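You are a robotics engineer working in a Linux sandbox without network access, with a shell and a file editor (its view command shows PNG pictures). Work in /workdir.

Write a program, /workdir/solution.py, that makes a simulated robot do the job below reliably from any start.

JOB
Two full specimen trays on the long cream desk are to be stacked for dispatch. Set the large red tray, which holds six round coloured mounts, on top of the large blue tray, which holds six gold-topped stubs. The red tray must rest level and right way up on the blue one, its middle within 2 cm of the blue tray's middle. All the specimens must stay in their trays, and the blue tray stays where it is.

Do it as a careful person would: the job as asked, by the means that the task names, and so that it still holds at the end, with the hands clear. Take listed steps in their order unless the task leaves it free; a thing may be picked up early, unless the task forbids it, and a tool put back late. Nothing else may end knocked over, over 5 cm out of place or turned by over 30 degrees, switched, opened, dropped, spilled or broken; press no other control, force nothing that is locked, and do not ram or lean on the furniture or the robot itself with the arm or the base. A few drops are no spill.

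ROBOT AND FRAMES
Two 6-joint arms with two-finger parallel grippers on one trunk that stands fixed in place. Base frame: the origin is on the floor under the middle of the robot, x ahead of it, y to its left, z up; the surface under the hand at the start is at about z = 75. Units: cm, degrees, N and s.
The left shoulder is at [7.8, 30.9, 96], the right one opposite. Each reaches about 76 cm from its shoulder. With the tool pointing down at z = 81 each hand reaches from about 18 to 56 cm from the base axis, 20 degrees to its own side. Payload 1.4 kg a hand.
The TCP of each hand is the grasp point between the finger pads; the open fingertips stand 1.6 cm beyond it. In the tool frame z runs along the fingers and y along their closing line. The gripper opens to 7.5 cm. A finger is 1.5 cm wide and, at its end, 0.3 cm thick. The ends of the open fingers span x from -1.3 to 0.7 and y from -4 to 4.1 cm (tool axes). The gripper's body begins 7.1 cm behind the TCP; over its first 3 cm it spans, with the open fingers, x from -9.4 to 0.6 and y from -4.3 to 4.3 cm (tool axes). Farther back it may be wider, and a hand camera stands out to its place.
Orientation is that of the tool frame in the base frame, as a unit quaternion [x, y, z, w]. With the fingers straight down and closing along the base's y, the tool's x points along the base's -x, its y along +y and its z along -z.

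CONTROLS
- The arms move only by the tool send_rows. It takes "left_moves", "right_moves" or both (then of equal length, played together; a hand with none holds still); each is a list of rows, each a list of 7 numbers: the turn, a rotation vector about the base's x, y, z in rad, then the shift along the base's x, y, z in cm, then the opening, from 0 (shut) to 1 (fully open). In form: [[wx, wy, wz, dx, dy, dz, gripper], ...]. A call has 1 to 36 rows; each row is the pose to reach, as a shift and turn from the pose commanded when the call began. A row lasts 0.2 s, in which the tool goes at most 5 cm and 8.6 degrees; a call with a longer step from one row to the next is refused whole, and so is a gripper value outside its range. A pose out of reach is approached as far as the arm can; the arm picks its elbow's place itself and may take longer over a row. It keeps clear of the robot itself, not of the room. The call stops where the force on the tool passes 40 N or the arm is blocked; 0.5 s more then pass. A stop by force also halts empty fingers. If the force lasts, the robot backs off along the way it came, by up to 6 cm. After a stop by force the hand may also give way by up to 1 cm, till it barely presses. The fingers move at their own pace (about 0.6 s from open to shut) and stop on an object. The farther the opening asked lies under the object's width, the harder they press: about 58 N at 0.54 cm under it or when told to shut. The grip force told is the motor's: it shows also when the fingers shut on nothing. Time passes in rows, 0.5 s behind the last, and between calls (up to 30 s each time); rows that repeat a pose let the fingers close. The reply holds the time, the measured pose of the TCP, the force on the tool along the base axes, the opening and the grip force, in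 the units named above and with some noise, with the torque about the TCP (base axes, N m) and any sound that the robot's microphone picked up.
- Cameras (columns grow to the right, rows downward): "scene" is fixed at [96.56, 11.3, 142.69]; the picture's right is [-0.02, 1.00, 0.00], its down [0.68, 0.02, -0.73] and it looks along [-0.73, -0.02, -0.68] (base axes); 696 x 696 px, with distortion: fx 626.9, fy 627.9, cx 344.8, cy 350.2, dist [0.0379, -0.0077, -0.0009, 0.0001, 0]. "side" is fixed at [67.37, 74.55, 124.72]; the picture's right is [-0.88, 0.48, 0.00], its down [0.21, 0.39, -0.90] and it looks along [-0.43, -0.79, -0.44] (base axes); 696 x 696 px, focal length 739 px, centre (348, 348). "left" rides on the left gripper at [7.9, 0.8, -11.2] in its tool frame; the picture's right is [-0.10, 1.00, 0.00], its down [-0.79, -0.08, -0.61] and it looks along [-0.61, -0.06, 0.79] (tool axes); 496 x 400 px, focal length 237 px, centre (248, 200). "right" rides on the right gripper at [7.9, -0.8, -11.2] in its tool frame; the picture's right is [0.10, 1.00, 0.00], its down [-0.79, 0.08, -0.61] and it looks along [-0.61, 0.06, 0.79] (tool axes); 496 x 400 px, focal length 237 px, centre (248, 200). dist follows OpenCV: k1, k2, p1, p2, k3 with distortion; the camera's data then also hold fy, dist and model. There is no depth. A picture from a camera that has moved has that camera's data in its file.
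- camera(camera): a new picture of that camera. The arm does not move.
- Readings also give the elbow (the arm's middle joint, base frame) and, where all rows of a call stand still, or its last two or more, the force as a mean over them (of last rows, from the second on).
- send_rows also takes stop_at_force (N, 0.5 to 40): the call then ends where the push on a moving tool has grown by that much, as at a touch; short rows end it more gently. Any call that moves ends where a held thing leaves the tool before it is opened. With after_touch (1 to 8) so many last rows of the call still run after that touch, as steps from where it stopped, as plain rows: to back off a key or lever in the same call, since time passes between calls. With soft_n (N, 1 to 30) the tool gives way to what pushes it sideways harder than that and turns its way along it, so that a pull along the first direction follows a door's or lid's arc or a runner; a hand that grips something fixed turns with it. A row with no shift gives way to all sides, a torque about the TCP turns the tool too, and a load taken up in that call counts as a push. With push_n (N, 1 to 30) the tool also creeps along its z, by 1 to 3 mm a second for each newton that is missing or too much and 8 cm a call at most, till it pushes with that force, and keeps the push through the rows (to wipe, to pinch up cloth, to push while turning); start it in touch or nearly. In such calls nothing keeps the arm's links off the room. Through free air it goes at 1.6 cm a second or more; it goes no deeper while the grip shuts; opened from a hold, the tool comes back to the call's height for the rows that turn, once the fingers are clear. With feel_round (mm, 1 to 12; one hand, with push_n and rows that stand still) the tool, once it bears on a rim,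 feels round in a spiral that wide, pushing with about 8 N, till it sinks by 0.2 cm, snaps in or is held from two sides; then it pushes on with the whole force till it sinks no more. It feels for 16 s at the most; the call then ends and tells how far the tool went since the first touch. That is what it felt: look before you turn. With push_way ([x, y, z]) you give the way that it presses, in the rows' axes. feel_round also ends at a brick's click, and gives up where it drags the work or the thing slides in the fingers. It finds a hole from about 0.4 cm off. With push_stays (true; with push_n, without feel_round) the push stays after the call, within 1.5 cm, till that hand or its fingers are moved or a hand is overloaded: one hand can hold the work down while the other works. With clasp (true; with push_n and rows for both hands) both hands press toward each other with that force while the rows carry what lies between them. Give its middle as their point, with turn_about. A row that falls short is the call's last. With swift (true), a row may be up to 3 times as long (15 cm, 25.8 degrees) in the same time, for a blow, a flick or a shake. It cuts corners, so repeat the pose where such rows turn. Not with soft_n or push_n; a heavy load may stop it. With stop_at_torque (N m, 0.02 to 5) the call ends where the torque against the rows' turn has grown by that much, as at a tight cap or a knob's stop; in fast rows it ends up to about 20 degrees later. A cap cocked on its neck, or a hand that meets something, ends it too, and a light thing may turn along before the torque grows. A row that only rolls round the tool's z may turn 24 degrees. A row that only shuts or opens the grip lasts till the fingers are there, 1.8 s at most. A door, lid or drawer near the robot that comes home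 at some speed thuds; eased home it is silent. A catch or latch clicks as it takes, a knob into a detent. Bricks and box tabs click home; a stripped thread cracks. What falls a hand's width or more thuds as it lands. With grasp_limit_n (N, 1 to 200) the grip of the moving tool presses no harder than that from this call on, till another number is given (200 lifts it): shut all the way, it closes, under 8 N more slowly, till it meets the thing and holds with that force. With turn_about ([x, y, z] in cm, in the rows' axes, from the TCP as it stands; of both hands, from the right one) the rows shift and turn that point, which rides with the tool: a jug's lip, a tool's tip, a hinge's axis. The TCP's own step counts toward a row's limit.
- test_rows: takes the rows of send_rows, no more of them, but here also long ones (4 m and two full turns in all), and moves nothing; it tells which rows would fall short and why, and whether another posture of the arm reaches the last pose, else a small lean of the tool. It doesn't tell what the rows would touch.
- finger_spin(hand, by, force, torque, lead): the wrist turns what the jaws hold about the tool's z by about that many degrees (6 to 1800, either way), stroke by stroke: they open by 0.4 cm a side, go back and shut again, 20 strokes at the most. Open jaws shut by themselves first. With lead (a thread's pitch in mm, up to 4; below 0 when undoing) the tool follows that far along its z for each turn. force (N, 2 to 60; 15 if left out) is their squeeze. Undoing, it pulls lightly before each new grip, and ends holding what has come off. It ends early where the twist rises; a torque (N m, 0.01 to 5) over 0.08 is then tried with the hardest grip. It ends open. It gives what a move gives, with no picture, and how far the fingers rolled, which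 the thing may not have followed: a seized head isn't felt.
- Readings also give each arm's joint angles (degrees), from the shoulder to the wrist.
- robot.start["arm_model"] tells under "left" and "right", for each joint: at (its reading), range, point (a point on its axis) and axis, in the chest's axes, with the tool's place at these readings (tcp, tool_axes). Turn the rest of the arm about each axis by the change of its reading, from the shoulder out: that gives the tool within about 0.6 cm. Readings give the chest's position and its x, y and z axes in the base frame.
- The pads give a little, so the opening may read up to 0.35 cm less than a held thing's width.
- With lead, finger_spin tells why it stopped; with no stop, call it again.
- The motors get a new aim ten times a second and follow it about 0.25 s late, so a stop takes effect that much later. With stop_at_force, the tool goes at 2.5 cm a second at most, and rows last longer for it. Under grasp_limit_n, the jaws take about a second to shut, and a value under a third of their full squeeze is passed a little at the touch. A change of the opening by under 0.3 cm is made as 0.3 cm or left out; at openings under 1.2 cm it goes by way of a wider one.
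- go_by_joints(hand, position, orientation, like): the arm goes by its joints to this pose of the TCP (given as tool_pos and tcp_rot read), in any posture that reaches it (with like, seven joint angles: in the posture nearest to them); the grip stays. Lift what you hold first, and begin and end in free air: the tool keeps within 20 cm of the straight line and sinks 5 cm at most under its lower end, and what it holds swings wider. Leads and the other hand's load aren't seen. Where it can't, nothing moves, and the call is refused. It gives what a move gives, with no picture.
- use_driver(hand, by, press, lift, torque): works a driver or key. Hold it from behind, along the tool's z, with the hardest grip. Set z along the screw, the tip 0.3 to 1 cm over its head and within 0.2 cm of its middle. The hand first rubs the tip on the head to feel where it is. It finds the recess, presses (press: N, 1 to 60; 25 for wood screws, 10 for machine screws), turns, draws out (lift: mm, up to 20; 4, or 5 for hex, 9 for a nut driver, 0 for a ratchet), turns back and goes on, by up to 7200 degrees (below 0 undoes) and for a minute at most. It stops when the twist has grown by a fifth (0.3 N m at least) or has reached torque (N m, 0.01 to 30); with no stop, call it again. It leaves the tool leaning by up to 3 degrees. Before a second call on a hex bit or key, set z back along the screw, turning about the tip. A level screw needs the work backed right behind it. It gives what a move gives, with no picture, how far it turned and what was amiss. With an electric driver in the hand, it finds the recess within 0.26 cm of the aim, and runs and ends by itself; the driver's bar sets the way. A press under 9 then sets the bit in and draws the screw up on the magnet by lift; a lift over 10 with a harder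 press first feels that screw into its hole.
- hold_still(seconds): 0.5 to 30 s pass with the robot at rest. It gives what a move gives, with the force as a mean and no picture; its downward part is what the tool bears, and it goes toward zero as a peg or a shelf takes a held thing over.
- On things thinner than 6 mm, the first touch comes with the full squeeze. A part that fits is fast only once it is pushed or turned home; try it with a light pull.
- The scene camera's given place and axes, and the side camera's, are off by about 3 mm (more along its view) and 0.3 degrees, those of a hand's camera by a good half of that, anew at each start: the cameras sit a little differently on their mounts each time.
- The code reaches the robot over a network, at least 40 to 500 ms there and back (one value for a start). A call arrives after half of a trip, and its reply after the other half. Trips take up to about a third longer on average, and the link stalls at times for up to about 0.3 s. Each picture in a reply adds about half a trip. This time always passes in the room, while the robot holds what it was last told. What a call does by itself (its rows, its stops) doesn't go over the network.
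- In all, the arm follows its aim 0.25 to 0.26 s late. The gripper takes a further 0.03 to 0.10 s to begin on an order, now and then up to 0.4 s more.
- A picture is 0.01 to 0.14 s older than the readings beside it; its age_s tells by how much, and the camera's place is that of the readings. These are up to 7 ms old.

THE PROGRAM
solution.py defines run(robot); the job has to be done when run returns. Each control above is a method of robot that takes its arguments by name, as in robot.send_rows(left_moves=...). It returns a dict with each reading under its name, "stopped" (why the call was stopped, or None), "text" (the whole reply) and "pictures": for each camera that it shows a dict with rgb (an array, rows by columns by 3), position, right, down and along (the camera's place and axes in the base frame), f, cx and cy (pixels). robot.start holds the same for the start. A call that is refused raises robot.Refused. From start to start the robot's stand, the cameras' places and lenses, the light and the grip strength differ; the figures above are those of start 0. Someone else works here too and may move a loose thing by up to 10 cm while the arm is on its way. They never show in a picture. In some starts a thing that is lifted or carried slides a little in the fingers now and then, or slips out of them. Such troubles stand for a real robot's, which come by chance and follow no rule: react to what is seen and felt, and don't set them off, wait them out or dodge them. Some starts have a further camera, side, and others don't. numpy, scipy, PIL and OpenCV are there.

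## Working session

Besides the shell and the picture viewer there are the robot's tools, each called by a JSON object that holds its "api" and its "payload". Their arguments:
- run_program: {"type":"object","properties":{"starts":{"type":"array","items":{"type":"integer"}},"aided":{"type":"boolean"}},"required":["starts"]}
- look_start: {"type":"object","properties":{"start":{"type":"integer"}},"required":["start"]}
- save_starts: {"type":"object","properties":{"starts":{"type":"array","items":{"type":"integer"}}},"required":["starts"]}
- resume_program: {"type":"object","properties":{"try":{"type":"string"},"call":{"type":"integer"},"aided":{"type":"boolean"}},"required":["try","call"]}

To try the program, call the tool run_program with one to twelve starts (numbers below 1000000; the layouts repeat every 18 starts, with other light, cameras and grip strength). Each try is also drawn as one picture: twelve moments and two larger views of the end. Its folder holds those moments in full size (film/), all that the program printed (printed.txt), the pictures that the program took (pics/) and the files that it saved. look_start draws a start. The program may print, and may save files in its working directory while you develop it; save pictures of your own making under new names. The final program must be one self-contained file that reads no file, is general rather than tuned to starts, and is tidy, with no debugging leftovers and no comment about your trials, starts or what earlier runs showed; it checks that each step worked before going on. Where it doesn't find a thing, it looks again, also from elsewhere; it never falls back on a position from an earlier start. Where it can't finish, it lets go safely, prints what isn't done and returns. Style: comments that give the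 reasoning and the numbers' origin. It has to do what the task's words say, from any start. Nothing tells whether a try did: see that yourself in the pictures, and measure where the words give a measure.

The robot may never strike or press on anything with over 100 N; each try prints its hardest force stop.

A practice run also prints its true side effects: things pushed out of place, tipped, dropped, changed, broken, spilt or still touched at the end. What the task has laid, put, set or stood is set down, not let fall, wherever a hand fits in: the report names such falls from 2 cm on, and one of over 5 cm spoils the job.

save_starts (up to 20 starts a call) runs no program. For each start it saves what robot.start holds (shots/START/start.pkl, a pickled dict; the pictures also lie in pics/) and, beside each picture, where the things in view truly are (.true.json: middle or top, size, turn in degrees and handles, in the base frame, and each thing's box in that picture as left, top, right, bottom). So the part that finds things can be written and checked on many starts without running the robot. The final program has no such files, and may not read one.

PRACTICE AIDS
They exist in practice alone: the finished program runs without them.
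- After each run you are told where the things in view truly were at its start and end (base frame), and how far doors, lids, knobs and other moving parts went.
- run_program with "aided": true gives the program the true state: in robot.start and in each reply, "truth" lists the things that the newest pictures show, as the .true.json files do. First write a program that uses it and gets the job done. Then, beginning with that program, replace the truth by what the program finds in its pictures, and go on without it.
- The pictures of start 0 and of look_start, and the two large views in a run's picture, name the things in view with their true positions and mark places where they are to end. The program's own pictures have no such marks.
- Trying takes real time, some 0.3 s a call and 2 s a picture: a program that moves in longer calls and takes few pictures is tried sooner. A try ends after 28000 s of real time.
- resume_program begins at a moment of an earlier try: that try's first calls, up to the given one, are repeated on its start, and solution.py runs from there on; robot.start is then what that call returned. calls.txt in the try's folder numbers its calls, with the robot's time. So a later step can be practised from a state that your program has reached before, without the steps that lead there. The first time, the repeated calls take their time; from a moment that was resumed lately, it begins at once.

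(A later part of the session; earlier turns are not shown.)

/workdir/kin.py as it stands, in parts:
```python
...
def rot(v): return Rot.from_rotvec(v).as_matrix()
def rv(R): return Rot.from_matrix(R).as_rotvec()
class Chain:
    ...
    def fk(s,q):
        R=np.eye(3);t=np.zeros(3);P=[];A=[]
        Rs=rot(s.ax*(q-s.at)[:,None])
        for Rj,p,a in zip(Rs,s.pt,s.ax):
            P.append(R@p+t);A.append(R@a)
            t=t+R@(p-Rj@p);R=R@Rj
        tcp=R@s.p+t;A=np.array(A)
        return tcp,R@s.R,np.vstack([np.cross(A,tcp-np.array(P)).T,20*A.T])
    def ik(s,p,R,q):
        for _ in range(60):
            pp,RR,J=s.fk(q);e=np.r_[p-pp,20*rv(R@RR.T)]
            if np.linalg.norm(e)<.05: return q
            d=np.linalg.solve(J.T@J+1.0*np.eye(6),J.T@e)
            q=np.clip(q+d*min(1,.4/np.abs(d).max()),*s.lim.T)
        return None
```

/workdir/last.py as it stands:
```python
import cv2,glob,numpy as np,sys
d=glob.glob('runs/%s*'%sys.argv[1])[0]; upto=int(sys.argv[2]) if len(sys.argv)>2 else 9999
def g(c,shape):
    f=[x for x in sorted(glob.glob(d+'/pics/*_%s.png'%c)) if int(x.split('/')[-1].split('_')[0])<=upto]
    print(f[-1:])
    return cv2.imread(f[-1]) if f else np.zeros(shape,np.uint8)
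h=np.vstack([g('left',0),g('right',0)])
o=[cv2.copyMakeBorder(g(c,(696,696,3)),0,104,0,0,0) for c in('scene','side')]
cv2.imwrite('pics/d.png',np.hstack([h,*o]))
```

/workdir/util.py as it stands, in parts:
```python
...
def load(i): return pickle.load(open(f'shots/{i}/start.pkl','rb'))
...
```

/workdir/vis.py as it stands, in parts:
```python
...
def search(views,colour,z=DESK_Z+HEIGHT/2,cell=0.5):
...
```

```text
truly, at the start (base frame, cm): spare tray middle [54.4, 16.3, 76.1], turned -135.0 degrees; spare tray middle [31.1, -7.1, 76.1], turned -135.0 degrees; silicon specimen stub middle [29.3, -12.4, 76.0], turned -135.0 degrees; silicon specimen stub middle [32.9, -8.8, 76.0], turned -135.0 degrees; pollen specimen stub middle [25.8, -8.8, 75.9], turned -135.0 degrees; pollen specimen stub middle [29.3, -5.3, 75.9], turned -135.0 degrees; silicon specimen stub middle [36.4, -5.3, 76.0], turned -135.0 degrees; pollen specimen stub middle [32.9, -1.8, 75.9], turned -135.0 degrees; magnetised broken bolt middle [38.5, -26.5, 76.4], turned -135.0 degrees; magnetised worn gear middle [43.8, -22.6, 75.7], turned -115.0 degrees; polished steel mount middle [49.1, 14.5, 76.3], turned -135.0 degrees; three-well stub holder middle [51.6, -16.3, 75.8], turned -135.0 degrees; polished brass mount middle [52.7, 18.0, 76.3], turned -135.0 degrees; polished steel mount middle [43.8, -32.5, 75.9], turned -135.0 degrees; polished brass mount middle [52.7, 11.0, 76.3], turned -135.0 degrees; paint brush middle [35.3, -36.9, 75.4], turned -131.0 degrees
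truly, at the end (base frame, cm): spare tray middle [30.9, -6.9, 78.3], turned -135.0 degrees; spare tray middle [31.1, -7.1, 76.1], turned -135.0 degrees; polished brass mount middle [29.3, -5.3, 78.5], turned -135.0 degrees; polished steel mount middle [32.8, -1.8, 78.5], turned -135.0 degrees; polished steel mount middle [25.8, -8.9, 78.5], turned -135.0 degrees; polished steel mount middle [32.8, -8.8, 78.5], turned -135.0 degrees; polished copper mount middle [36.3, -5.3, 78.5], turned -135.0 degrees; polished brass mount middle [29.3, -12.4, 78.5], turned -135.0 degrees; magnetised broken bolt middle [38.5, -26.5, 76.4], turned -135.0 degrees; paint brush middle [35.3, -36.9, 75.4], turned -131.0 degrees; polished steel mount middle [43.8, -32.5, 75.9], turned -135.0 degrees; magnetised worn gear middle [43.8, -22.6, 75.7], turned -115.0 degrees; impact test piece middle [49.5, -28.3, 75.5], turned -120.0 degrees; lab beaker middle [22.6, -45.3, 79.7], turned -135.0 degrees; ethanol bottle cap middle [32.5, -53.7, 87.2], turned -135.0 degrees; three-well stub holder middle [51.6, -16.3, 75.8], turned -135.0 degrees
), ([31.1, -7.1, 76.1], -135.0, 0)]
send left [0.23 0.14 -0.67 | 0.2 -0.3 -0.2 deg] got [0.12 0.10 -0.56 | 0.2 -0.1 -0.3 deg] None [-0.21, -1.08, 0.75] [0.27, 0.1, 0.02] 0.23 58.9 [58.3, 35.9, 0.0, 98.9, 51.1, 109.7, 105.2]
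  look down [(51, 51, 0.08), (66, 66, 0.24), (0, 6, 9), (110, 112, 0.29), (4, 11, 0.66), (71, 73, 0.3), (39, 50, 0.37)] err [-1.75 -1.37 -0.26 | -1.1 0.1 -0.0 deg] vs grip [-0.46 -0.05 -0.03 | -0.3 -0.1 1.1 deg]
     red [30.50 -7.12 77.21 | yaw 44.9 p 0.4 r 0.2] blue [30.06 -7.46 75.00 | yaw 44.5 p 0.0 r -0.0] rel [0.55 -0.07 2.21 | yaw 0.3 p 0.4 r 0.2] [([31.0, -7.1, 78.3], -135.0, 0), ([31.1, -7.1, 76.1], -135.0, 0)]
send left [0.10 0.03 -0.24 | 0.1 -0.4 -0.0 deg] got [0.07 0.04 -0.06 | -0.0 -0.1 -0.2 deg] None [-0.02, -2.08, 2.66] [0.17, 0.14, 0.11] 0.23 59.3 [58.3, 35.9, 0.0, 99.1, 50.8, 109.9, 105.1]
  look down2 [(51, 51, 0.09), (71, 71, 0.23), (0, 6, 9), (108, 112, 0.25), (5, 12, 0.64), (72, 73, 0.26), (45, 55, 0.44)] err [-1.77 -1.39 -0.25 | -1.1 -0.0 -0.0 deg] vs grip [-0.45 -0.06 -0.03 | -0.3 0.1 1.0 deg]
     red [30.55 -7.11 77.19 | yaw 44.7 p 0.1 r 0.0] blue [30.14 -7.34 75.00 | yaw 44.7 p 0.0 r 0.0] rel [0.45 -0.13 2.19 | yaw 0.0 p 0.1 r 0.0] [([31.0, -7.1, 78.3], -135.0, 0), ([31.1, -7.1, 76.1], -135.0, 0)]
send left [0.00 0.00 0.00 | 0.0 0.0 0.0 deg] got [-0.20 0.14 0.06 | 0.4 0.3 -0.1 deg] None [-0.34, -0.07, -0.01] [0.01, -0.02, -0.02] 2.24 0.1 [58.4, 35.9, 0.0, 99.1, 51.4, 109.8, 105.0]
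  look open [(64, 64, 0.19), (0, 1, 9), (72, 74, 0.31), (26, 26, 0.22), (129, 130, 0.38), (4, 12, 0.57), (75, 79, 0.38), (26, 36, 0.4)] err [-1.28 -1.10 -0.32 | -1.7 0.3 -0.9 deg] vs grip [0.05 -0.06 -0.08 | -0.5 0.6 0.0 deg]
     red [30.46 -7.02 77.16 | yaw 44.7 p 0.1 r 0.6] blue [30.25 -7.45 75.00 | yaw 45.5 p 0.0 r -0.0] rel [0.46 0.16 2.16 | yaw -0.8 p 0.1 r 0.6] [([30.9, -6.9, 78.3], -135.0, 0), ([31.1, -7.1, 76.1], -135.0, 0)]
send left [0.00 0.00 7.00 | 0.0 0.0 0.0 deg] got [0.60 -0.50 6.17 | -0.7 -0.8 0.4 deg] None [0.73, -0.81, -2.3] [-0.03, 0.05, -0.03] 2.24 0.1 [58.2, 30.6, 0.0, 92.2, 62.4, 110.1, 105.1]
  look up [(88, 88, 0.08), (89, 91, 0.25), (25, 25, 0.09), (128, 130, 0.36), (1, 11, 0.82), (74, 78, 0.36), (27, 31, 0.44)] err [-1.36 -1.37 -0.34 | -1.5 0.2 -0.7 deg] vs grip [-0.14 -0.91 6.09 | -1.5 0.3 0.7 deg]
     red [30.46 -7.02 77.16 | yaw 44.7 p 0.2 r 0.5] blue [30.27 -7.50 75.00 | yaw 45.0 p 0.0 r -0.0] rel [0.48 0.20 2.16 | yaw -0.3 p 0.1 r 0.5] [([30.9, -6.9, 78.3], -135.0, 0), ([31.1, -7.1, 76.1], -135.0, 0)]

start 9: the program ran to its end; ended at 83 s after 76 calls; force stops 0; side effects: none; picture: runs/004_start9/film.png
truly, at the start (base frame, cm): spare tray middle [58.0, 5.7, 76.1], turned -135.0 degrees; spare tray middle [34.7, -17.7, 76.1], turned -135.0 degrees; polished steel mount middle [52.7, 3.9, 76.3], turned -135.0 degrees; pollen specimen stub middle [32.9, -15.9, 75.9], turned -135.0 degrees; pollen specimen stub middle [29.3, -19.4, 75.9], turned -135.0 degrees; pollen specimen stub middle [36.4, -12.4, 75.9], turned -135.0 degrees; polished brass mount middle [56.2, 7.4, 76.3], turned -135.0 degrees; silicon specimen stub middle [36.4, -19.4, 76.0], turned -135.0 degrees; silicon specimen stub middle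 [32.9, -23.0, 76.0], turned -135.0 degrees; silicon specimen stub middle [40.0, -15.9, 76.0], turned -135.0 degrees; polished steel mount middle [59.7, 11.0, 76.3], turned -135.0 degrees; polished brass mount middle [56.2, 0.4, 76.3], turned -135.0 degrees; polished steel mount middle [59.7, 3.9, 76.3], turned -135.0 degrees; polished copper mount middle [63.3, 7.4, 76.3], turned -135.0 degrees; magnetised broken bolt middle [42.1, -37.1, 76.4], turned -135.0 degrees; magnetised worn gear middle [47.4, -33.2, 75.7], turned -115.0 degrees
truly, at the end (base frame, cm): spare tray middle [34.7, -17.8, 78.3], turned -135.0 degrees; spare tray middle [34.7, -17.7, 76.1], turned -135.0 degrees; polished brass mount middle [32.9, -15.9, 78.5], turned -135.0 degrees; polished steel mount middle [36.4, -12.4, 78.5], turned -135.0 degrees; polished steel mount middle [29.4, -19.5, 78.5], turned -135.0 degrees; polished steel mount middle [36.5, -19.4, 78.5], turned -135.0 degrees; polished copper mount middle [40.0, -15.9, 78.5], turned -134.0 degrees; polished brass mount middle [33.0, -23.0, 78.5], turned -135.0 degrees; magnetised broken bolt middle [42.1, -37.1, 76.4], turned -135.0 degrees; paint brush middle [38.8, -47.5, 75.4], turned -131.0 degrees; polished steel mount middle [47.4, -43.1, 75.9], turned -135.0 degrees; magnetised worn gear middle [47.4, -33.2, 75.7], turned -115.0 degrees; impact test piece middle [53.0, -38.9, 75.5], turned -120.0 degrees; three-well stub holder middle [55.2, -26.9, 75.8], turned -135.0 degrees; silver paint pot middle [50.2, -55.9, 76.1], turned -135.0 degrees; copper tape roll middle [57.6, -49.1, 75.4], turned -135.0 degrees
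.8, 78.9], -135.0, 0), ([34.7, -17.7, 76.1], -135.0, 0)]
send left [0.22 0.08 -0.62 | 0.3 0.4 -0.3 deg] got [0.19 0.08 -0.56 | 0.0 0.4 -0.4 deg] None [-3.12, 5.61, -1.27] [0.11, 0.01, 0.02] 0.24 53.8 [64.4, 59.2, 0.0, 54.5, 67.0, 109.0, 107.0]
  look down [(46, 46, 0.08), (2, 2, 0.48), (63, 63, 0.18), (11, 11, 0.19), (86, 87, 0.17), (44, 49, 0.31), (67, 70, 0.33)] err [0.14 1.87 -1.03 | 3.9 2.7 4.0 deg] vs grip [-0.00 0.15 -0.03 | -0.4 0.3 0.5 deg]
     red [34.24 -17.99 77.26 | yaw 45.3 p 0.5 r 0.2] blue [34.16 -17.86 75.00 | yaw 45.0 p 0.0 r -0.0] rel [-0.03 -0.15 2.26 | yaw 0.2 p 0.5 r 0.2] [([34.7, -17.8, 78.4], -135.0, 0), ([34.7, -17.7, 76.1], -135.0, 0)]
send left [-0.06 0.09 -0.29 | 0.2 -0.5 -0.1 deg] got [-0.03 -0.09 -0.03 | -0.1 -0.1 -0.0 deg] None [1.44, -3.65, 0.54] [0.28, 0.02, -0.03] 0.24 54.1 [64.4, 59.2, 0.0, 54.4, 66.9, 109.1, 107.1]
  look down2 [(48, 48, 0.1), (6, 6, 0.18), (65, 66, 0.24), (12, 12, 0.19), (82, 84, 0.27), (46, 48, 0.34), (74, 81, 0.4)] err [0.14 1.91 -1.05 | 4.1 2.5 4.1 deg] vs grip [-0.06 0.12 0.00 | -0.3 0.2 0.6 deg]
     red [34.24 -17.98 77.22 | yaw 45.2 p 0.3 r -0.1] blue [34.15 -17.86 75.00 | yaw 45.1 p 0.0 r -0.0] rel [-0.02 -0.16 2.22 | yaw 0.1 p 0.3 r -0.1] [([34.7, -17.8, 78.3], -135.0, 0), ([34.7, -17.7, 76.1], -135.0, 0)]
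send left [0.00 0.00 0.00 | 0.0 0.0 0.0 deg] got [0.16 -0.34 0.00 | -0.8 -0.5 0.1 deg] None [0.93, -2.26, 0.45] [0.06, 0.08, -0.05] 2.24 0.1 [64.5, 59.2, 0.0, 54.5, 66.0, 109.2, 107.3]
  look open [(62, 67, 0.13), (1, 3, 0.76), (53, 54, 0.2), (12, 12, 0.25), (71, 75, 0.17), (45, 47, 0.37), (74, 78, 0.34)] err [0.26 1.85 -1.13 | 4.0 2.4 4.5 deg] vs grip [-0.16 -0.36 -0.04 | -1.2 0.6 1.1 deg]
     red [34.26 -17.97 77.18 | yaw 45.2 p 0.1 r -0.1] blue [34.14 -17.86 75.00 | yaw 45.0 p 0.0 r -0.0] rel [-0.00 -0.16 2.18 | yaw 0.2 p 0.1 r -0.1] [([34.7, -17.8, 78.3], -135.0, 0), ([34.7, -17.7, 76.1], -135.0, 0)]
send left [0.00 0.00 7.00 | 0.0 0.0 0.0 deg] got [0.16 -0.09 6.63 | -0.1 -0.0 0.1 deg] None [1.24, -1.88, -0.7] [-0.06, 0.06, -0.05] 2.24 0.0 [64.4, 58.2, 0.0, 41.4, 79.9, 109.2, 107.2]
  look up [(85, 85, 0.21), (70, 71, 0.16), (12, 12, 0.22), (83, 85, 0.2), (43, 45, 0.39), (86, 88, 0.36)] err [0.30 1.29 -1.16 | 5.0 2.0 5.2 deg] vs grip [-0.47 -0.97 6.56 | -0.9 -0.4 1.8 deg]
     red [34.26 -17.98 77.18 | yaw 45.2 p 0.1 r -0.1] blue [34.15 -17.86 75.00 | yaw 44.9 p 0.0 r -0.0] rel [-0.01 -0.16 2.18 | yaw 0.3 p 0.1 r -0.1] [([34.7, -17.8, 78.3], -135.0, 0), ([34.7, -17.7, 76.1], -135.0, 0)]

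start 10: the program ran to its end; ended at 85 s after 76 calls; force stops 0; side effects: none; picture: runs/004_start10/film.png
truly, at the start (base frame, cm): spare tray middle [58.0, 12.7, 76.1], turned -135.0 degrees; spare tray middle [34.6, -10.6, 76.1], turned -135.0 degrees; silicon specimen stub middle [36.4, -12.4, 76.0], turned -135.0 degrees; silicon specimen stub middle [32.9, -15.9, 76.0], turned -135.0 degrees; silicon specimen stub middle [40.0, -8.8, 76.0], turned -135.0 degrees; pollen specimen stub middle [32.9, -8.8, 75.9], turned -135.0 degrees; pollen specimen stub middle [29.3, -12.4, 75.9], turned -135.0 degrees; pollen specimen stub middle [36.4, -5.3, 75.9], turned -135.0 degrees; magnetised worn gear middle [47.4, -26.2, 75.7], turned -115.0 degrees; magnetised broken bolt middle [42.1, -30.1, 76.4], turned -135.0 degrees; polished steel mount middle [52.7, 11.0, 76.3], turned -135.0 degrees; three-well stub holder middle [55.2, -19.8, 75.8], turned -135.0 degrees; polished brass mount middle [56.2, 14.5, 76.3], turned -135.0 degrees; polished brass mount middle [56.2, 7.4, 76.3], turned -135.0 degrees; polished steel mount middle [59.8, 18.0, 76.3], turned -135.0 degrees; polished steel mount middle [59.8, 11.0, 76.3], turned -135.0 degrees
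truly, at the end (base frame, cm): spare tray middle [34.6, -10.8, 78.3], turned -135.0 degrees; spare tray middle [34.7, -10.6, 76.1], turned -135.0 degrees; polished brass mount middle [32.9, -9.1, 78.5], turned -135.0 degrees; polished steel mount middle [36.4, -5.5, 78.5], turned -135.0 degrees; polished steel mount middle [29.3, -12.6, 78.5], turned -135.0 degrees; polished steel mount middle [36.4, -12.6, 78.5], turned -135.0 degrees; polished copper mount middle [39.9, -9.0, 78.5], turned -135.0 degrees; polished brass mount middle [32.9, -16.1, 78.5], turned -135.0 degrees; magnetised broken bolt middle [42.1, -30.1, 76.4], turned -135.0 degrees; paint brush middle [38.8, -40.4, 75.4], turned -131.0 degrees; polished steel mount middle [47.4, -36.1, 75.9], turned -135.0 degrees; magnetised worn gear middle [47.4, -26.2, 75.7], turned -115.0 degrees; impact test piece middle [53.0, -31.8, 75.5], turned -120.0 degrees; three-well stub holder middle [55.2, -19.8, 75.8], turned -135.0 degrees; silver paint pot middle [50.2, -48.8, 76.1], turned -135.0 degrees; copper tape roll middle [57.6, -42.1, 75.4], turned -135.0 degrees
0.3 0.3 -0.3 deg] got [-0.01 0.23 -0.68 | -0.1 -0.0 -0.2 deg] None [1.47, -3.41, 1.52] [0.18, 0.15, 0.08] 0.24 57.2 [56.3, 46.5, 0.0, 81.3, 58.4, 107.7, 100.9]
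  look down [(55, 57, 0.19), (12, 15, 0.34), (59, 59, 0.19), (15, 15, 0.41), (101, 102, 0.18), (75, 80, 0.36), (59, 60, 0.28), (50, 50, 0.28)] err [-0.81 -1.21 0.12 | -1.9 -3.4 1.2 deg] vs grip [0.11 -0.04 -0.12 | -0.4 0.3 0.3 deg]
     red [34.20 -10.81 77.26 | yaw 45.0 p 0.1 r -0.6] blue [34.22 -10.68 74.99 | yaw 45.2 p 0.0 r 0.0] rel [-0.10 -0.08 2.27 | yaw -0.1 p 0.1 r -0.6] [([34.6, -10.8, 78.4], -135.0, 1), ([34.6, -10.6, 76.1], -135.0, 0)]
send left [0.06 0.11 -0.19 | 0.5 0.3 -0.0 deg] got [0.01 0.02 0.00 | 0.2 -0.1 -0.1 deg] None [-2.18, 2.55, 0.96] [0.11, 0.09, 0.07] 0.24 56.8 [56.3, 46.6, 0.0, 81.3, 58.5, 107.7, 100.8]
  look down2 [(58, 58, 0.29), (10, 12, 0.49), (59, 60, 0.18), (13, 13, 0.46), (102, 103, 0.18), (78, 80, 0.36), (62, 62, 0.27), (52, 52, 0.31)] err [-1.06 -1.38 0.16 | -1.8 -3.6 1.7 deg] vs grip [-0.16 0.02 -0.07 | -0.3 -0.1 0.8 deg]
     red [34.19 -10.81 77.25 | yaw 45.0 p 0.1 r -0.5] blue [34.21 -10.68 74.99 | yaw 45.2 p 0.0 r 0.0] rel [-0.10 -0.08 2.26 | yaw -0.2 p 0.1 r -0.5] [([34.6, -10.8, 78.4], -135.0, 0), ([34.7, -10.6, 76.1], -135.0, 0)]
send left [0.00 0.00 0.00 | 0.0 0.0 0.0 deg] got [0.17 -0.25 0.03 | -0.4 -0.2 0.0 deg] None [-2.56, 3.81, 1.1] [-0.01, 0.02, 0.04] 2.24 0.1 [56.3, 46.7, 0.0, 80.9, 58.2, 107.7, 100.8]
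  look open [(68, 71, 0.21), (4, 8, 0.62), (51, 52, 0.18), (13, 13, 0.44), (101, 102, 0.2), (76, 80, 0.35), (61, 61, 0.37), (50, 50, 0.29)] err [-0.96 -1.34 0.13 | -1.9 -3.5 1.7 deg] vs grip [-0.12 -0.31 -0.07 | -1.4 0.1 0.6 deg]
     red [34.20 -10.79 77.19 | yaw 45.2 p 0.3 r -0.0] blue [34.21 -10.68 74.99 | yaw 45.2 p 0.0 r 0.0] rel [-0.09 -0.06 2.20 | yaw 0.0 p 0.3 r -0.0] [([34.6, -10.8, 78.3], -135.0, 0), ([34.7, -10.6, 76.1], -135.0, 0)]
send left [0.00 0.00 7.00 | 0.0 0.0 0.0 deg] got [0.04 0.03 6.06 | 0.7 0.4 -0.1 deg] None [-1.25, 1.45, -2.73] [-0.05, 0.02, -0.01] 2.24 0.0 [56.2, 43.0, 0.0, 73.0, 70.7, 107.8, 100.7]
  look up [(78, 79, 0.26), (67, 68, 0.16), (12, 12, 0.42), (103, 104, 0.19), (76, 80, 0.36), (75, 75, 0.35), (50, 50, 0.27)] err [-0.49 -1.00 -0.12 | -2.9 -3.4 0.8 deg] vs grip [0.48 -0.42 5.75 | -1.1 0.7 -0.5 deg]
     red [34.20 -10.79 77.19 | yaw 45.2 p 0.3 r -0.1] blue [34.21 -10.68 74.99 | yaw 45.1 p 0.0 r 0.0] rel [-0.09 -0.07 2.20 | yaw 0.1 p 0.3 r -0.1] [([34.6, -10.8, 78.3], -135.0, 0), ([34.7, -10.6, 76.1], -135.0, 0)]
```

```bash
cd /workdir; python3 - <<'E'
import re,glob
for s in range(1,11):
    L=open(f'runs/004_start{s}/printed.txt').read().split('\n')
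    o=[]
    for i,l in enumerate(L):
        m=re.match(r'  look (\w+) .*vs grip \[(\S+) (\S+) (\S+) \| (\S+) (\S+) (\S+)',l)
        if m and m[1] not in('open','up','down2','over3'):
            r=re.search(r'rel \[\S+ \S+ (\S+) \| yaw \S+ p (\S+) r (\S+)\]',L[i+1])
            o.append(f'{m[1]}:z{m[4]},{m[5]},{m[6]}(h{r[1]})' if s in(2,5) else f'{m[1]}:{m[4]}(h{r[1]})')
    print(s,' '.join(o))
E
python3 last.py 004_start8 >/dev/null
```

```text
1 shut:-0.03(h-0.01) lift:-0.03(h0.00) level:-0.02(h0.44) lift2:0.01(h2.93) half:-0.01(h4.08) over:-0.05(h4.39) over2:-0.01(h3.23) down:-0.05(h2.21)
2 shut:z0.05,-0.2,0.1(h-0.03) lift:z0.05,0.2,0.0(h-0.02) level:z0.05,0.2,0.1(h0.44) lift2:z0.05,-0.1,0.0(h3.17) half:z0.05,-0.0,-0.2(h4.21) over:z0.41,-0.5,2.0(h3.90) over2:z0.40,-0.3,2.1(h3.31) down:z0.42,-0.4,1.8(h2.19)
3 shut:-0.22(h-0.02) lift:-0.24(h0.12) level:-0.21(h0.52) lift2:-0.20(h2.68) half:-0.22(h3.91) over:0.04(h5.09) over2:-0.19(h3.72) down:-0.19(h2.23)
4 shut:0.08(h0.00) lift:0.11(h0.05) level:0.10(h0.40) lift2:0.13(h2.62) half:0.01(h4.26) over:0.05(h4.50) over2:0.01(h3.63) down:0.03(h2.22)
5 shut:z0.11,0.1,-0.4(h-0.02) lift:z0.10,0.3,-0.4(h-0.01) level:z0.10,0.2,-0.4(h0.50) lift2:z0.07,-0.2,-0.3(h2.91) half:z0.09,-0.1,-0.8(h4.30) over:z0.70,-0.6,2.1(h3.99) over2:z0.64,-0.8,2.1(h3.30) down:z0.69,-0.9,1.5(h2.23)
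6 shut:-0.17(h0.00) lift:-0.20(h0.10) level:-0.21(h0.63) lift2:-0.21(h2.84) half:-0.00(h3.59) over:0.05(h4.81) over2:0.05(h3.19) down:0.12(h2.37)
7 shut:0.01(h-0.02) lift:0.01(h0.04) level:0.03(h0.34) lift2:0.00(h3.05) half:-0.11(h4.29) over:-0.11(h4.53) over2:-0.04(h3.46) down:-0.00(h2.23)
8 shut:-0.06(h-0.00) lift:-0.04(h0.09) level:-0.04(h0.43) lift2:-0.02(h3.36) half:-0.09(h4.07) over:-0.01(h3.76) over2:0.04(h3.55) down:-0.03(h2.21)
9 shut:0.03(h0.01) lift:0.01(h0.12) level:0.02(h0.54) lift2:0.03(h2.17) half:-0.10(h3.89) over:-0.04(h4.73) over2:0.07(h3.35) down:-0.03(h2.26)
10 shut:-0.06(h-0.02) lift:-0.10(h0.14) level:-0.05(h0.45) lift2:-0.07(h2.94) half:-0.10(h4.05) over:-0.13(h4.80) over2:-0.13(h3.34) down:-0.12(h2.27)
```

View /workdir/pics/d.png

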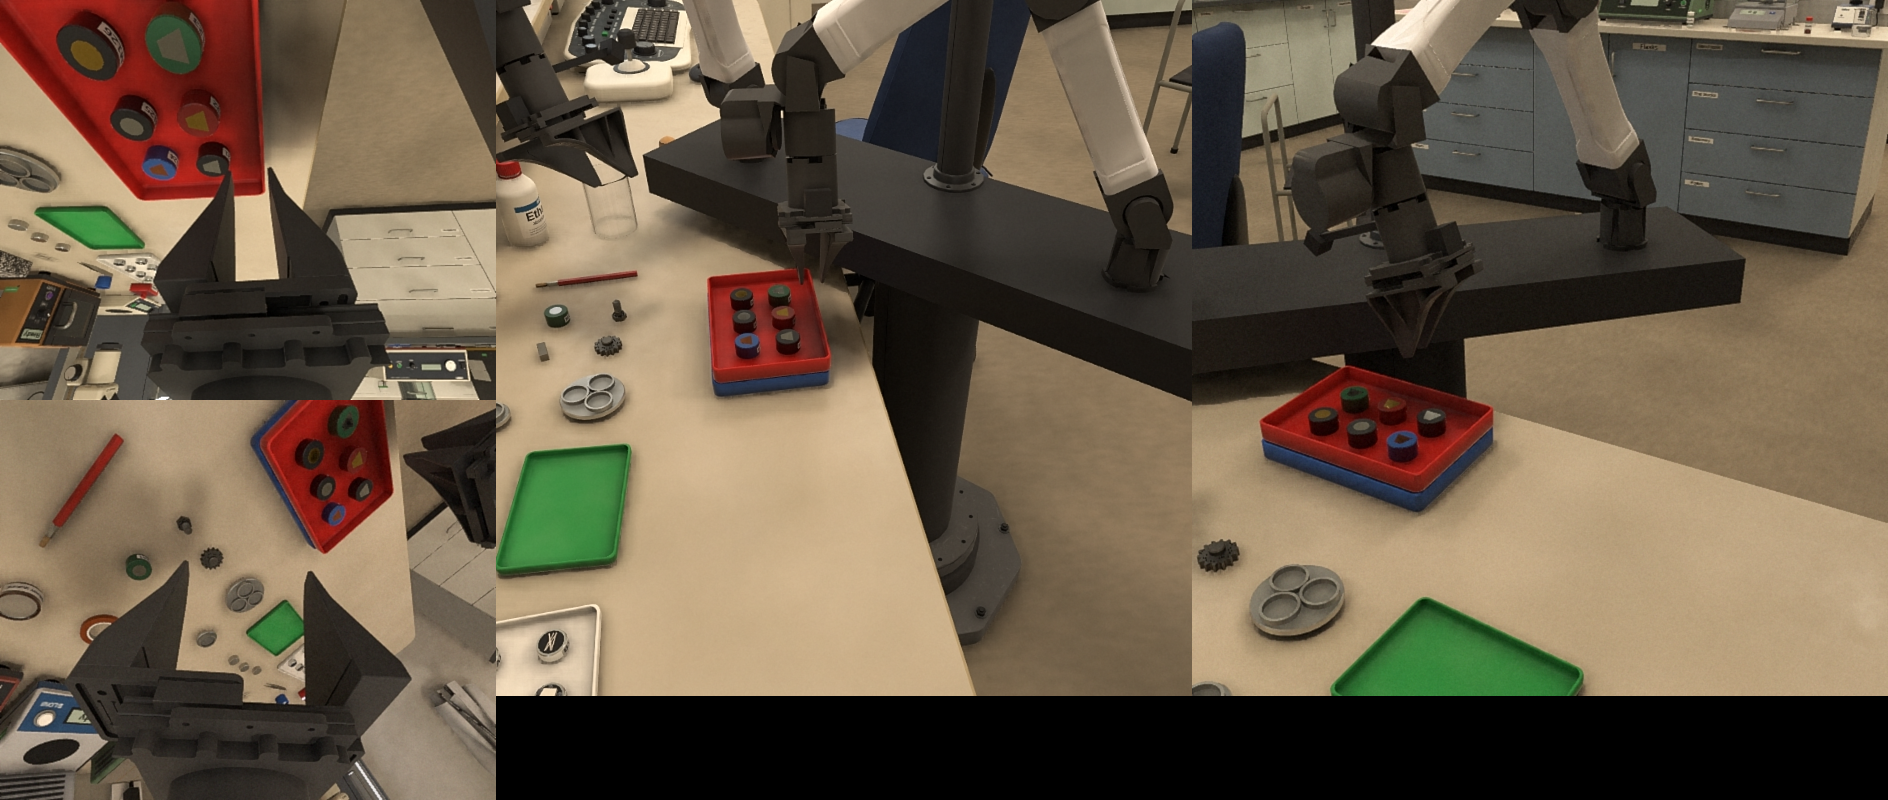

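```bash
cd /workdir; cat > lag.py <<'E'
import re,sys
from kin import *; from util import *
np.set_printoptions(precision=2,suppress=True,linewidth=200)
for s in (1,3,5,6,9,10):
    st=load(s); ch=Chain(st,'left'); p,R=ch.p.copy(),ch.R.copy(); q=ch.at.copy(); qm0=q.copy()
    print('start',s)
    for l in open(f'runs/004_start{s}/printed.txt'):
        if not l.startswith('send left'): continue
        v=[float(x) for x in re.findall(r'-?\d+\.\d+',l)]
        p=p+v[:3]; R=rot(np.radians(v[3:6]))@R
        qn=ch.ik(p,R,q); 
        for _ in range(3):
            pp,RR,J=ch.fk(qn); qn=qn+np.linalg.solve(J,np.r_[p-pp,20*rv(R@RR.T)])
        qm=np.radians(v[-7:])[ch.use]
        if s in (3,6): print('  moved',np.round(np.degrees(qm-qm0),1),'lag',np.degrees(qn-qm),'held' if v[-8]>20 else '')
        else: globals().setdefault('D',[]).append((s,np.degrees(qm-qm0),np.degrees(qn-qm),v[-8]>20))
        q=qn;qm0=qm
for s in (1,5,9,10):
    for held in (False,True):
        M=np.array([d[1] for d in D if d[0]==s and d[3]==held]);L=np.array([d[2] for d in D if d[0]==s and d[3]==held])
        print(s,held,'up',np.array([np.median(L[M[:,j]>.25,j]) if (M[:,j]>.25).any() else np.nan for j in range(6)]),'down',np.array([np.median(L[M[:,j]<-.25,j]) if (M[:,j]<-.25).any() else np.nan for j in range(6)]))
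E
python3 lag.py
```

```text
start 1
start 3
  moved [ -7.3  40.9 -52.8   4.1  18.   35.9] lag [-0.25  0.88 -0.57  0.47  0.25  0.39] 
  moved [ -0.8  -1.5  17.3 -15.8  -1.1   3.1] lag [-0.28 -0.55 -0.22  0.21 -0.28  0.47] 
  moved [-0.3 -0.2  4.1 -5.8 -1.  -0.2] lag [-0.26 -0.55  0.67 -0.7  -0.26  0.13] 
  moved [-0.2  0.8  3.1 -5.  -0.2 -0.5] lag [-0.07  0.69  0.2  -0.2  -0.11 -0.01] 
  moved [ 0.4  1.9  0.3 -0.5  0.7  0.7] lag [ 0.18  1.21 -1.15  0.76  0.21  0.22] 
  moved [ 0.   0.2 -0.4  0.1 -0.1  0. ] lag [ 0.18  1.01 -0.75  0.66  0.31  0.22] held
  moved [ 0.  -0.1 -0.5  1.4  0.1  0. ] lag [ 0.18 -0.22 -1.27  1.6   0.21  0.22] held
  moved [ 0.  -0.1 -1.6  3.6  0.2  0. ] lag [ 0.19 -1.16 -0.56 -0.83 -0.06  0.35] held
  moved [ 0.  -1.7 -1.4  1.2 -0.1  0.2] lag [ 0.14 -2.05 -0.52 -1.   -0.27  0.37] held
  moved [18.7 -7.2 10.8  1.2  2.2 19.3] lag [ 0.17 -1.96 -0.55 -0.71  0.54  0.85] held
  moved [ 20.7   7.4 -16.   15.2   0.2  22.8] lag [ 0.18 -0.44 -0.66 -0.97  0.54  0.61] held
  moved [ 0.2  0.7  1.5 -1.8 -1.8  0.1] lag [ 0.04  0.17 -0.93 -0.64 -0.02  0.43] held
  moved [-0.1  0.8  0.3 -0.7 -0.7 -0.3] lag [-0.04  0.61 -1.48 -0.28  0.08  0.31] held
  moved [-0.1  0.9 -0.3 -0.3  0.   0.1] lag [-0.2   0.48 -1.23 -0.53  0.09  0.04] held
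  moved [-0.1  0.   0.   0.   0.  -0.1] lag [-0.28  0.56 -0.89 -0.92  0.14 -0.04] held
  moved [ 0.   0.1  0.1 -1.3  0.2  0. ] lag [-0.28  0.46 -0.99  0.38 -0.06 -0.04] 
  moved [ -0.1  -1.6 -10.9  13.    0.   -0.1] lag [-0.18 -0.16 -1.86  1.38 -0.06  0.06] 
start 5
start 6
  moved [ -1.4  29.1 -41.5   4.5  18.7  42.4] lag [-0.11  0.4   0.27 -0.22  0.25  0.12] 
  moved [-0.9  2.7  7.1 -8.4  0.1 -0.3] lag [-0.19  0.71 -0.21  0.08  0.22 -0.1 ] 
  moved [ 0.   1.5  4.2 -5.6  0.   0. ] lag [-0.06  0.78 -0.36  0.39  0.36 -0.3 ] 
  moved [ 0.1  1.7  2.1 -3.   0.4 -0.3] lag [-0.03  0.65 -0.   -0.4   0.14 -0.19] 
  moved [ 0.1  1.2 -0.7 -0.9  0.   0. ] lag [ 0.21  0.61 -0.04 -0.21  0.39  0.35] 
  moved [ 0.1  0.   0.3 -0.5  0.2  0.1] lag [ 0.11  0.61 -0.34  0.29  0.19  0.25] held
  moved [ 0.   0.  -0.6  1.4  0.1  0. ] lag [ 0.11 -0.51 -1.01  1.29  0.09  0.25] held
  moved [-0.1  0.1 -2.1  3.7  0.   0. ] lag [ 0.22 -1.24 -0.71 -0.51 -0.05  0.5 ] held
  moved [ 0.1 -1.9 -0.8  1.   0.   0.4] lag [ 0.01 -2.13 -0.6  -0.99 -0.44  0.35] held
  moved [18.1 -9.4 15.4 -0.9  0.9 19.2] lag [ 0.31 -1.88 -0.68 -0.56  0.61  0.82] held
  moved [ 19.8   6.5 -15.2  14.5  -0.4  21.1] lag [ 0.19  0.37 -2.11 -0.05  0.09  0.81] held
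  moved [-0.1  1.2  1.1 -2.1 -1.1 -0.1] lag [ 0.06 -0.29 -0.9  -0.45  0.03  0.37] held
  moved [-0.1  0.   1.4 -1.1 -0.2 -0.2] lag [-0.1  -0.73 -0.4  -0.85  0.08  0.18] held
  moved [-0.2  0.1  0.3 -0.7  0.  -0.3] lag [-0.15 -0.8   0.4  -1.54  0.23  0.23] held
  moved [ 0.  -0.1  0.5 -0.5  0.1 -0.1] lag [-0.22 -0.56  0.48 -1.66  0.4   0.37] held
  moved [ 0.   0.1 -0.1  0.3 -0.1  0. ] lag [-0.22 -0.66  0.58 -1.96  0.5   0.37] 
  moved [ -0.1  -1.2 -13.2  13.    0.3   0.1] lag [-0.12 -0.48 -0.23  0.07  0.2   0.27] 
start 9
start 10
1 False up [ nan 0.72 0.22 0.53 0.53 0.33] down [-0.1  -1.02 -1.04 -0.11   nan -0.22]
1 True up [ 0.35 -0.2   0.09 -0.29  0.73  1.04] down [-0.45 -2.04 -0.96 -1.13 -0.    0.4 ]
5 False up [ 0.21  0.65  0.42 -0.02  0.34  0.23] down [  nan -0.99 -0.25 -0.4  -0.29   nan]
5 True up [ 0.25  0.01 -0.24 -0.34  0.79  0.75] down [-0.06 -1.69 -0.63 -1.2   0.24  0.31]
9 False up [0.16 0.65 0.54 0.04 0.29 0.38] down [ 0.14 -0.54  0.06 -0.77   nan -0.52]
9 True up [ 0.23 -0.24 -0.11 -0.98  0.86  0.38] down [-0.09 -2.22 -0.82 -0.99  0.11  0.13]
10 False up [ nan 0.84 0.09 0.4  0.39 0.07] down [-0.25 -0.78 -0.52  0.08 -0.44 -0.28]
10 True up [ 0.2   0.05 -0.75 -0.15  0.45  0.74] down [  nan -1.75 -1.18 -0.57   nan  0.13]
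```

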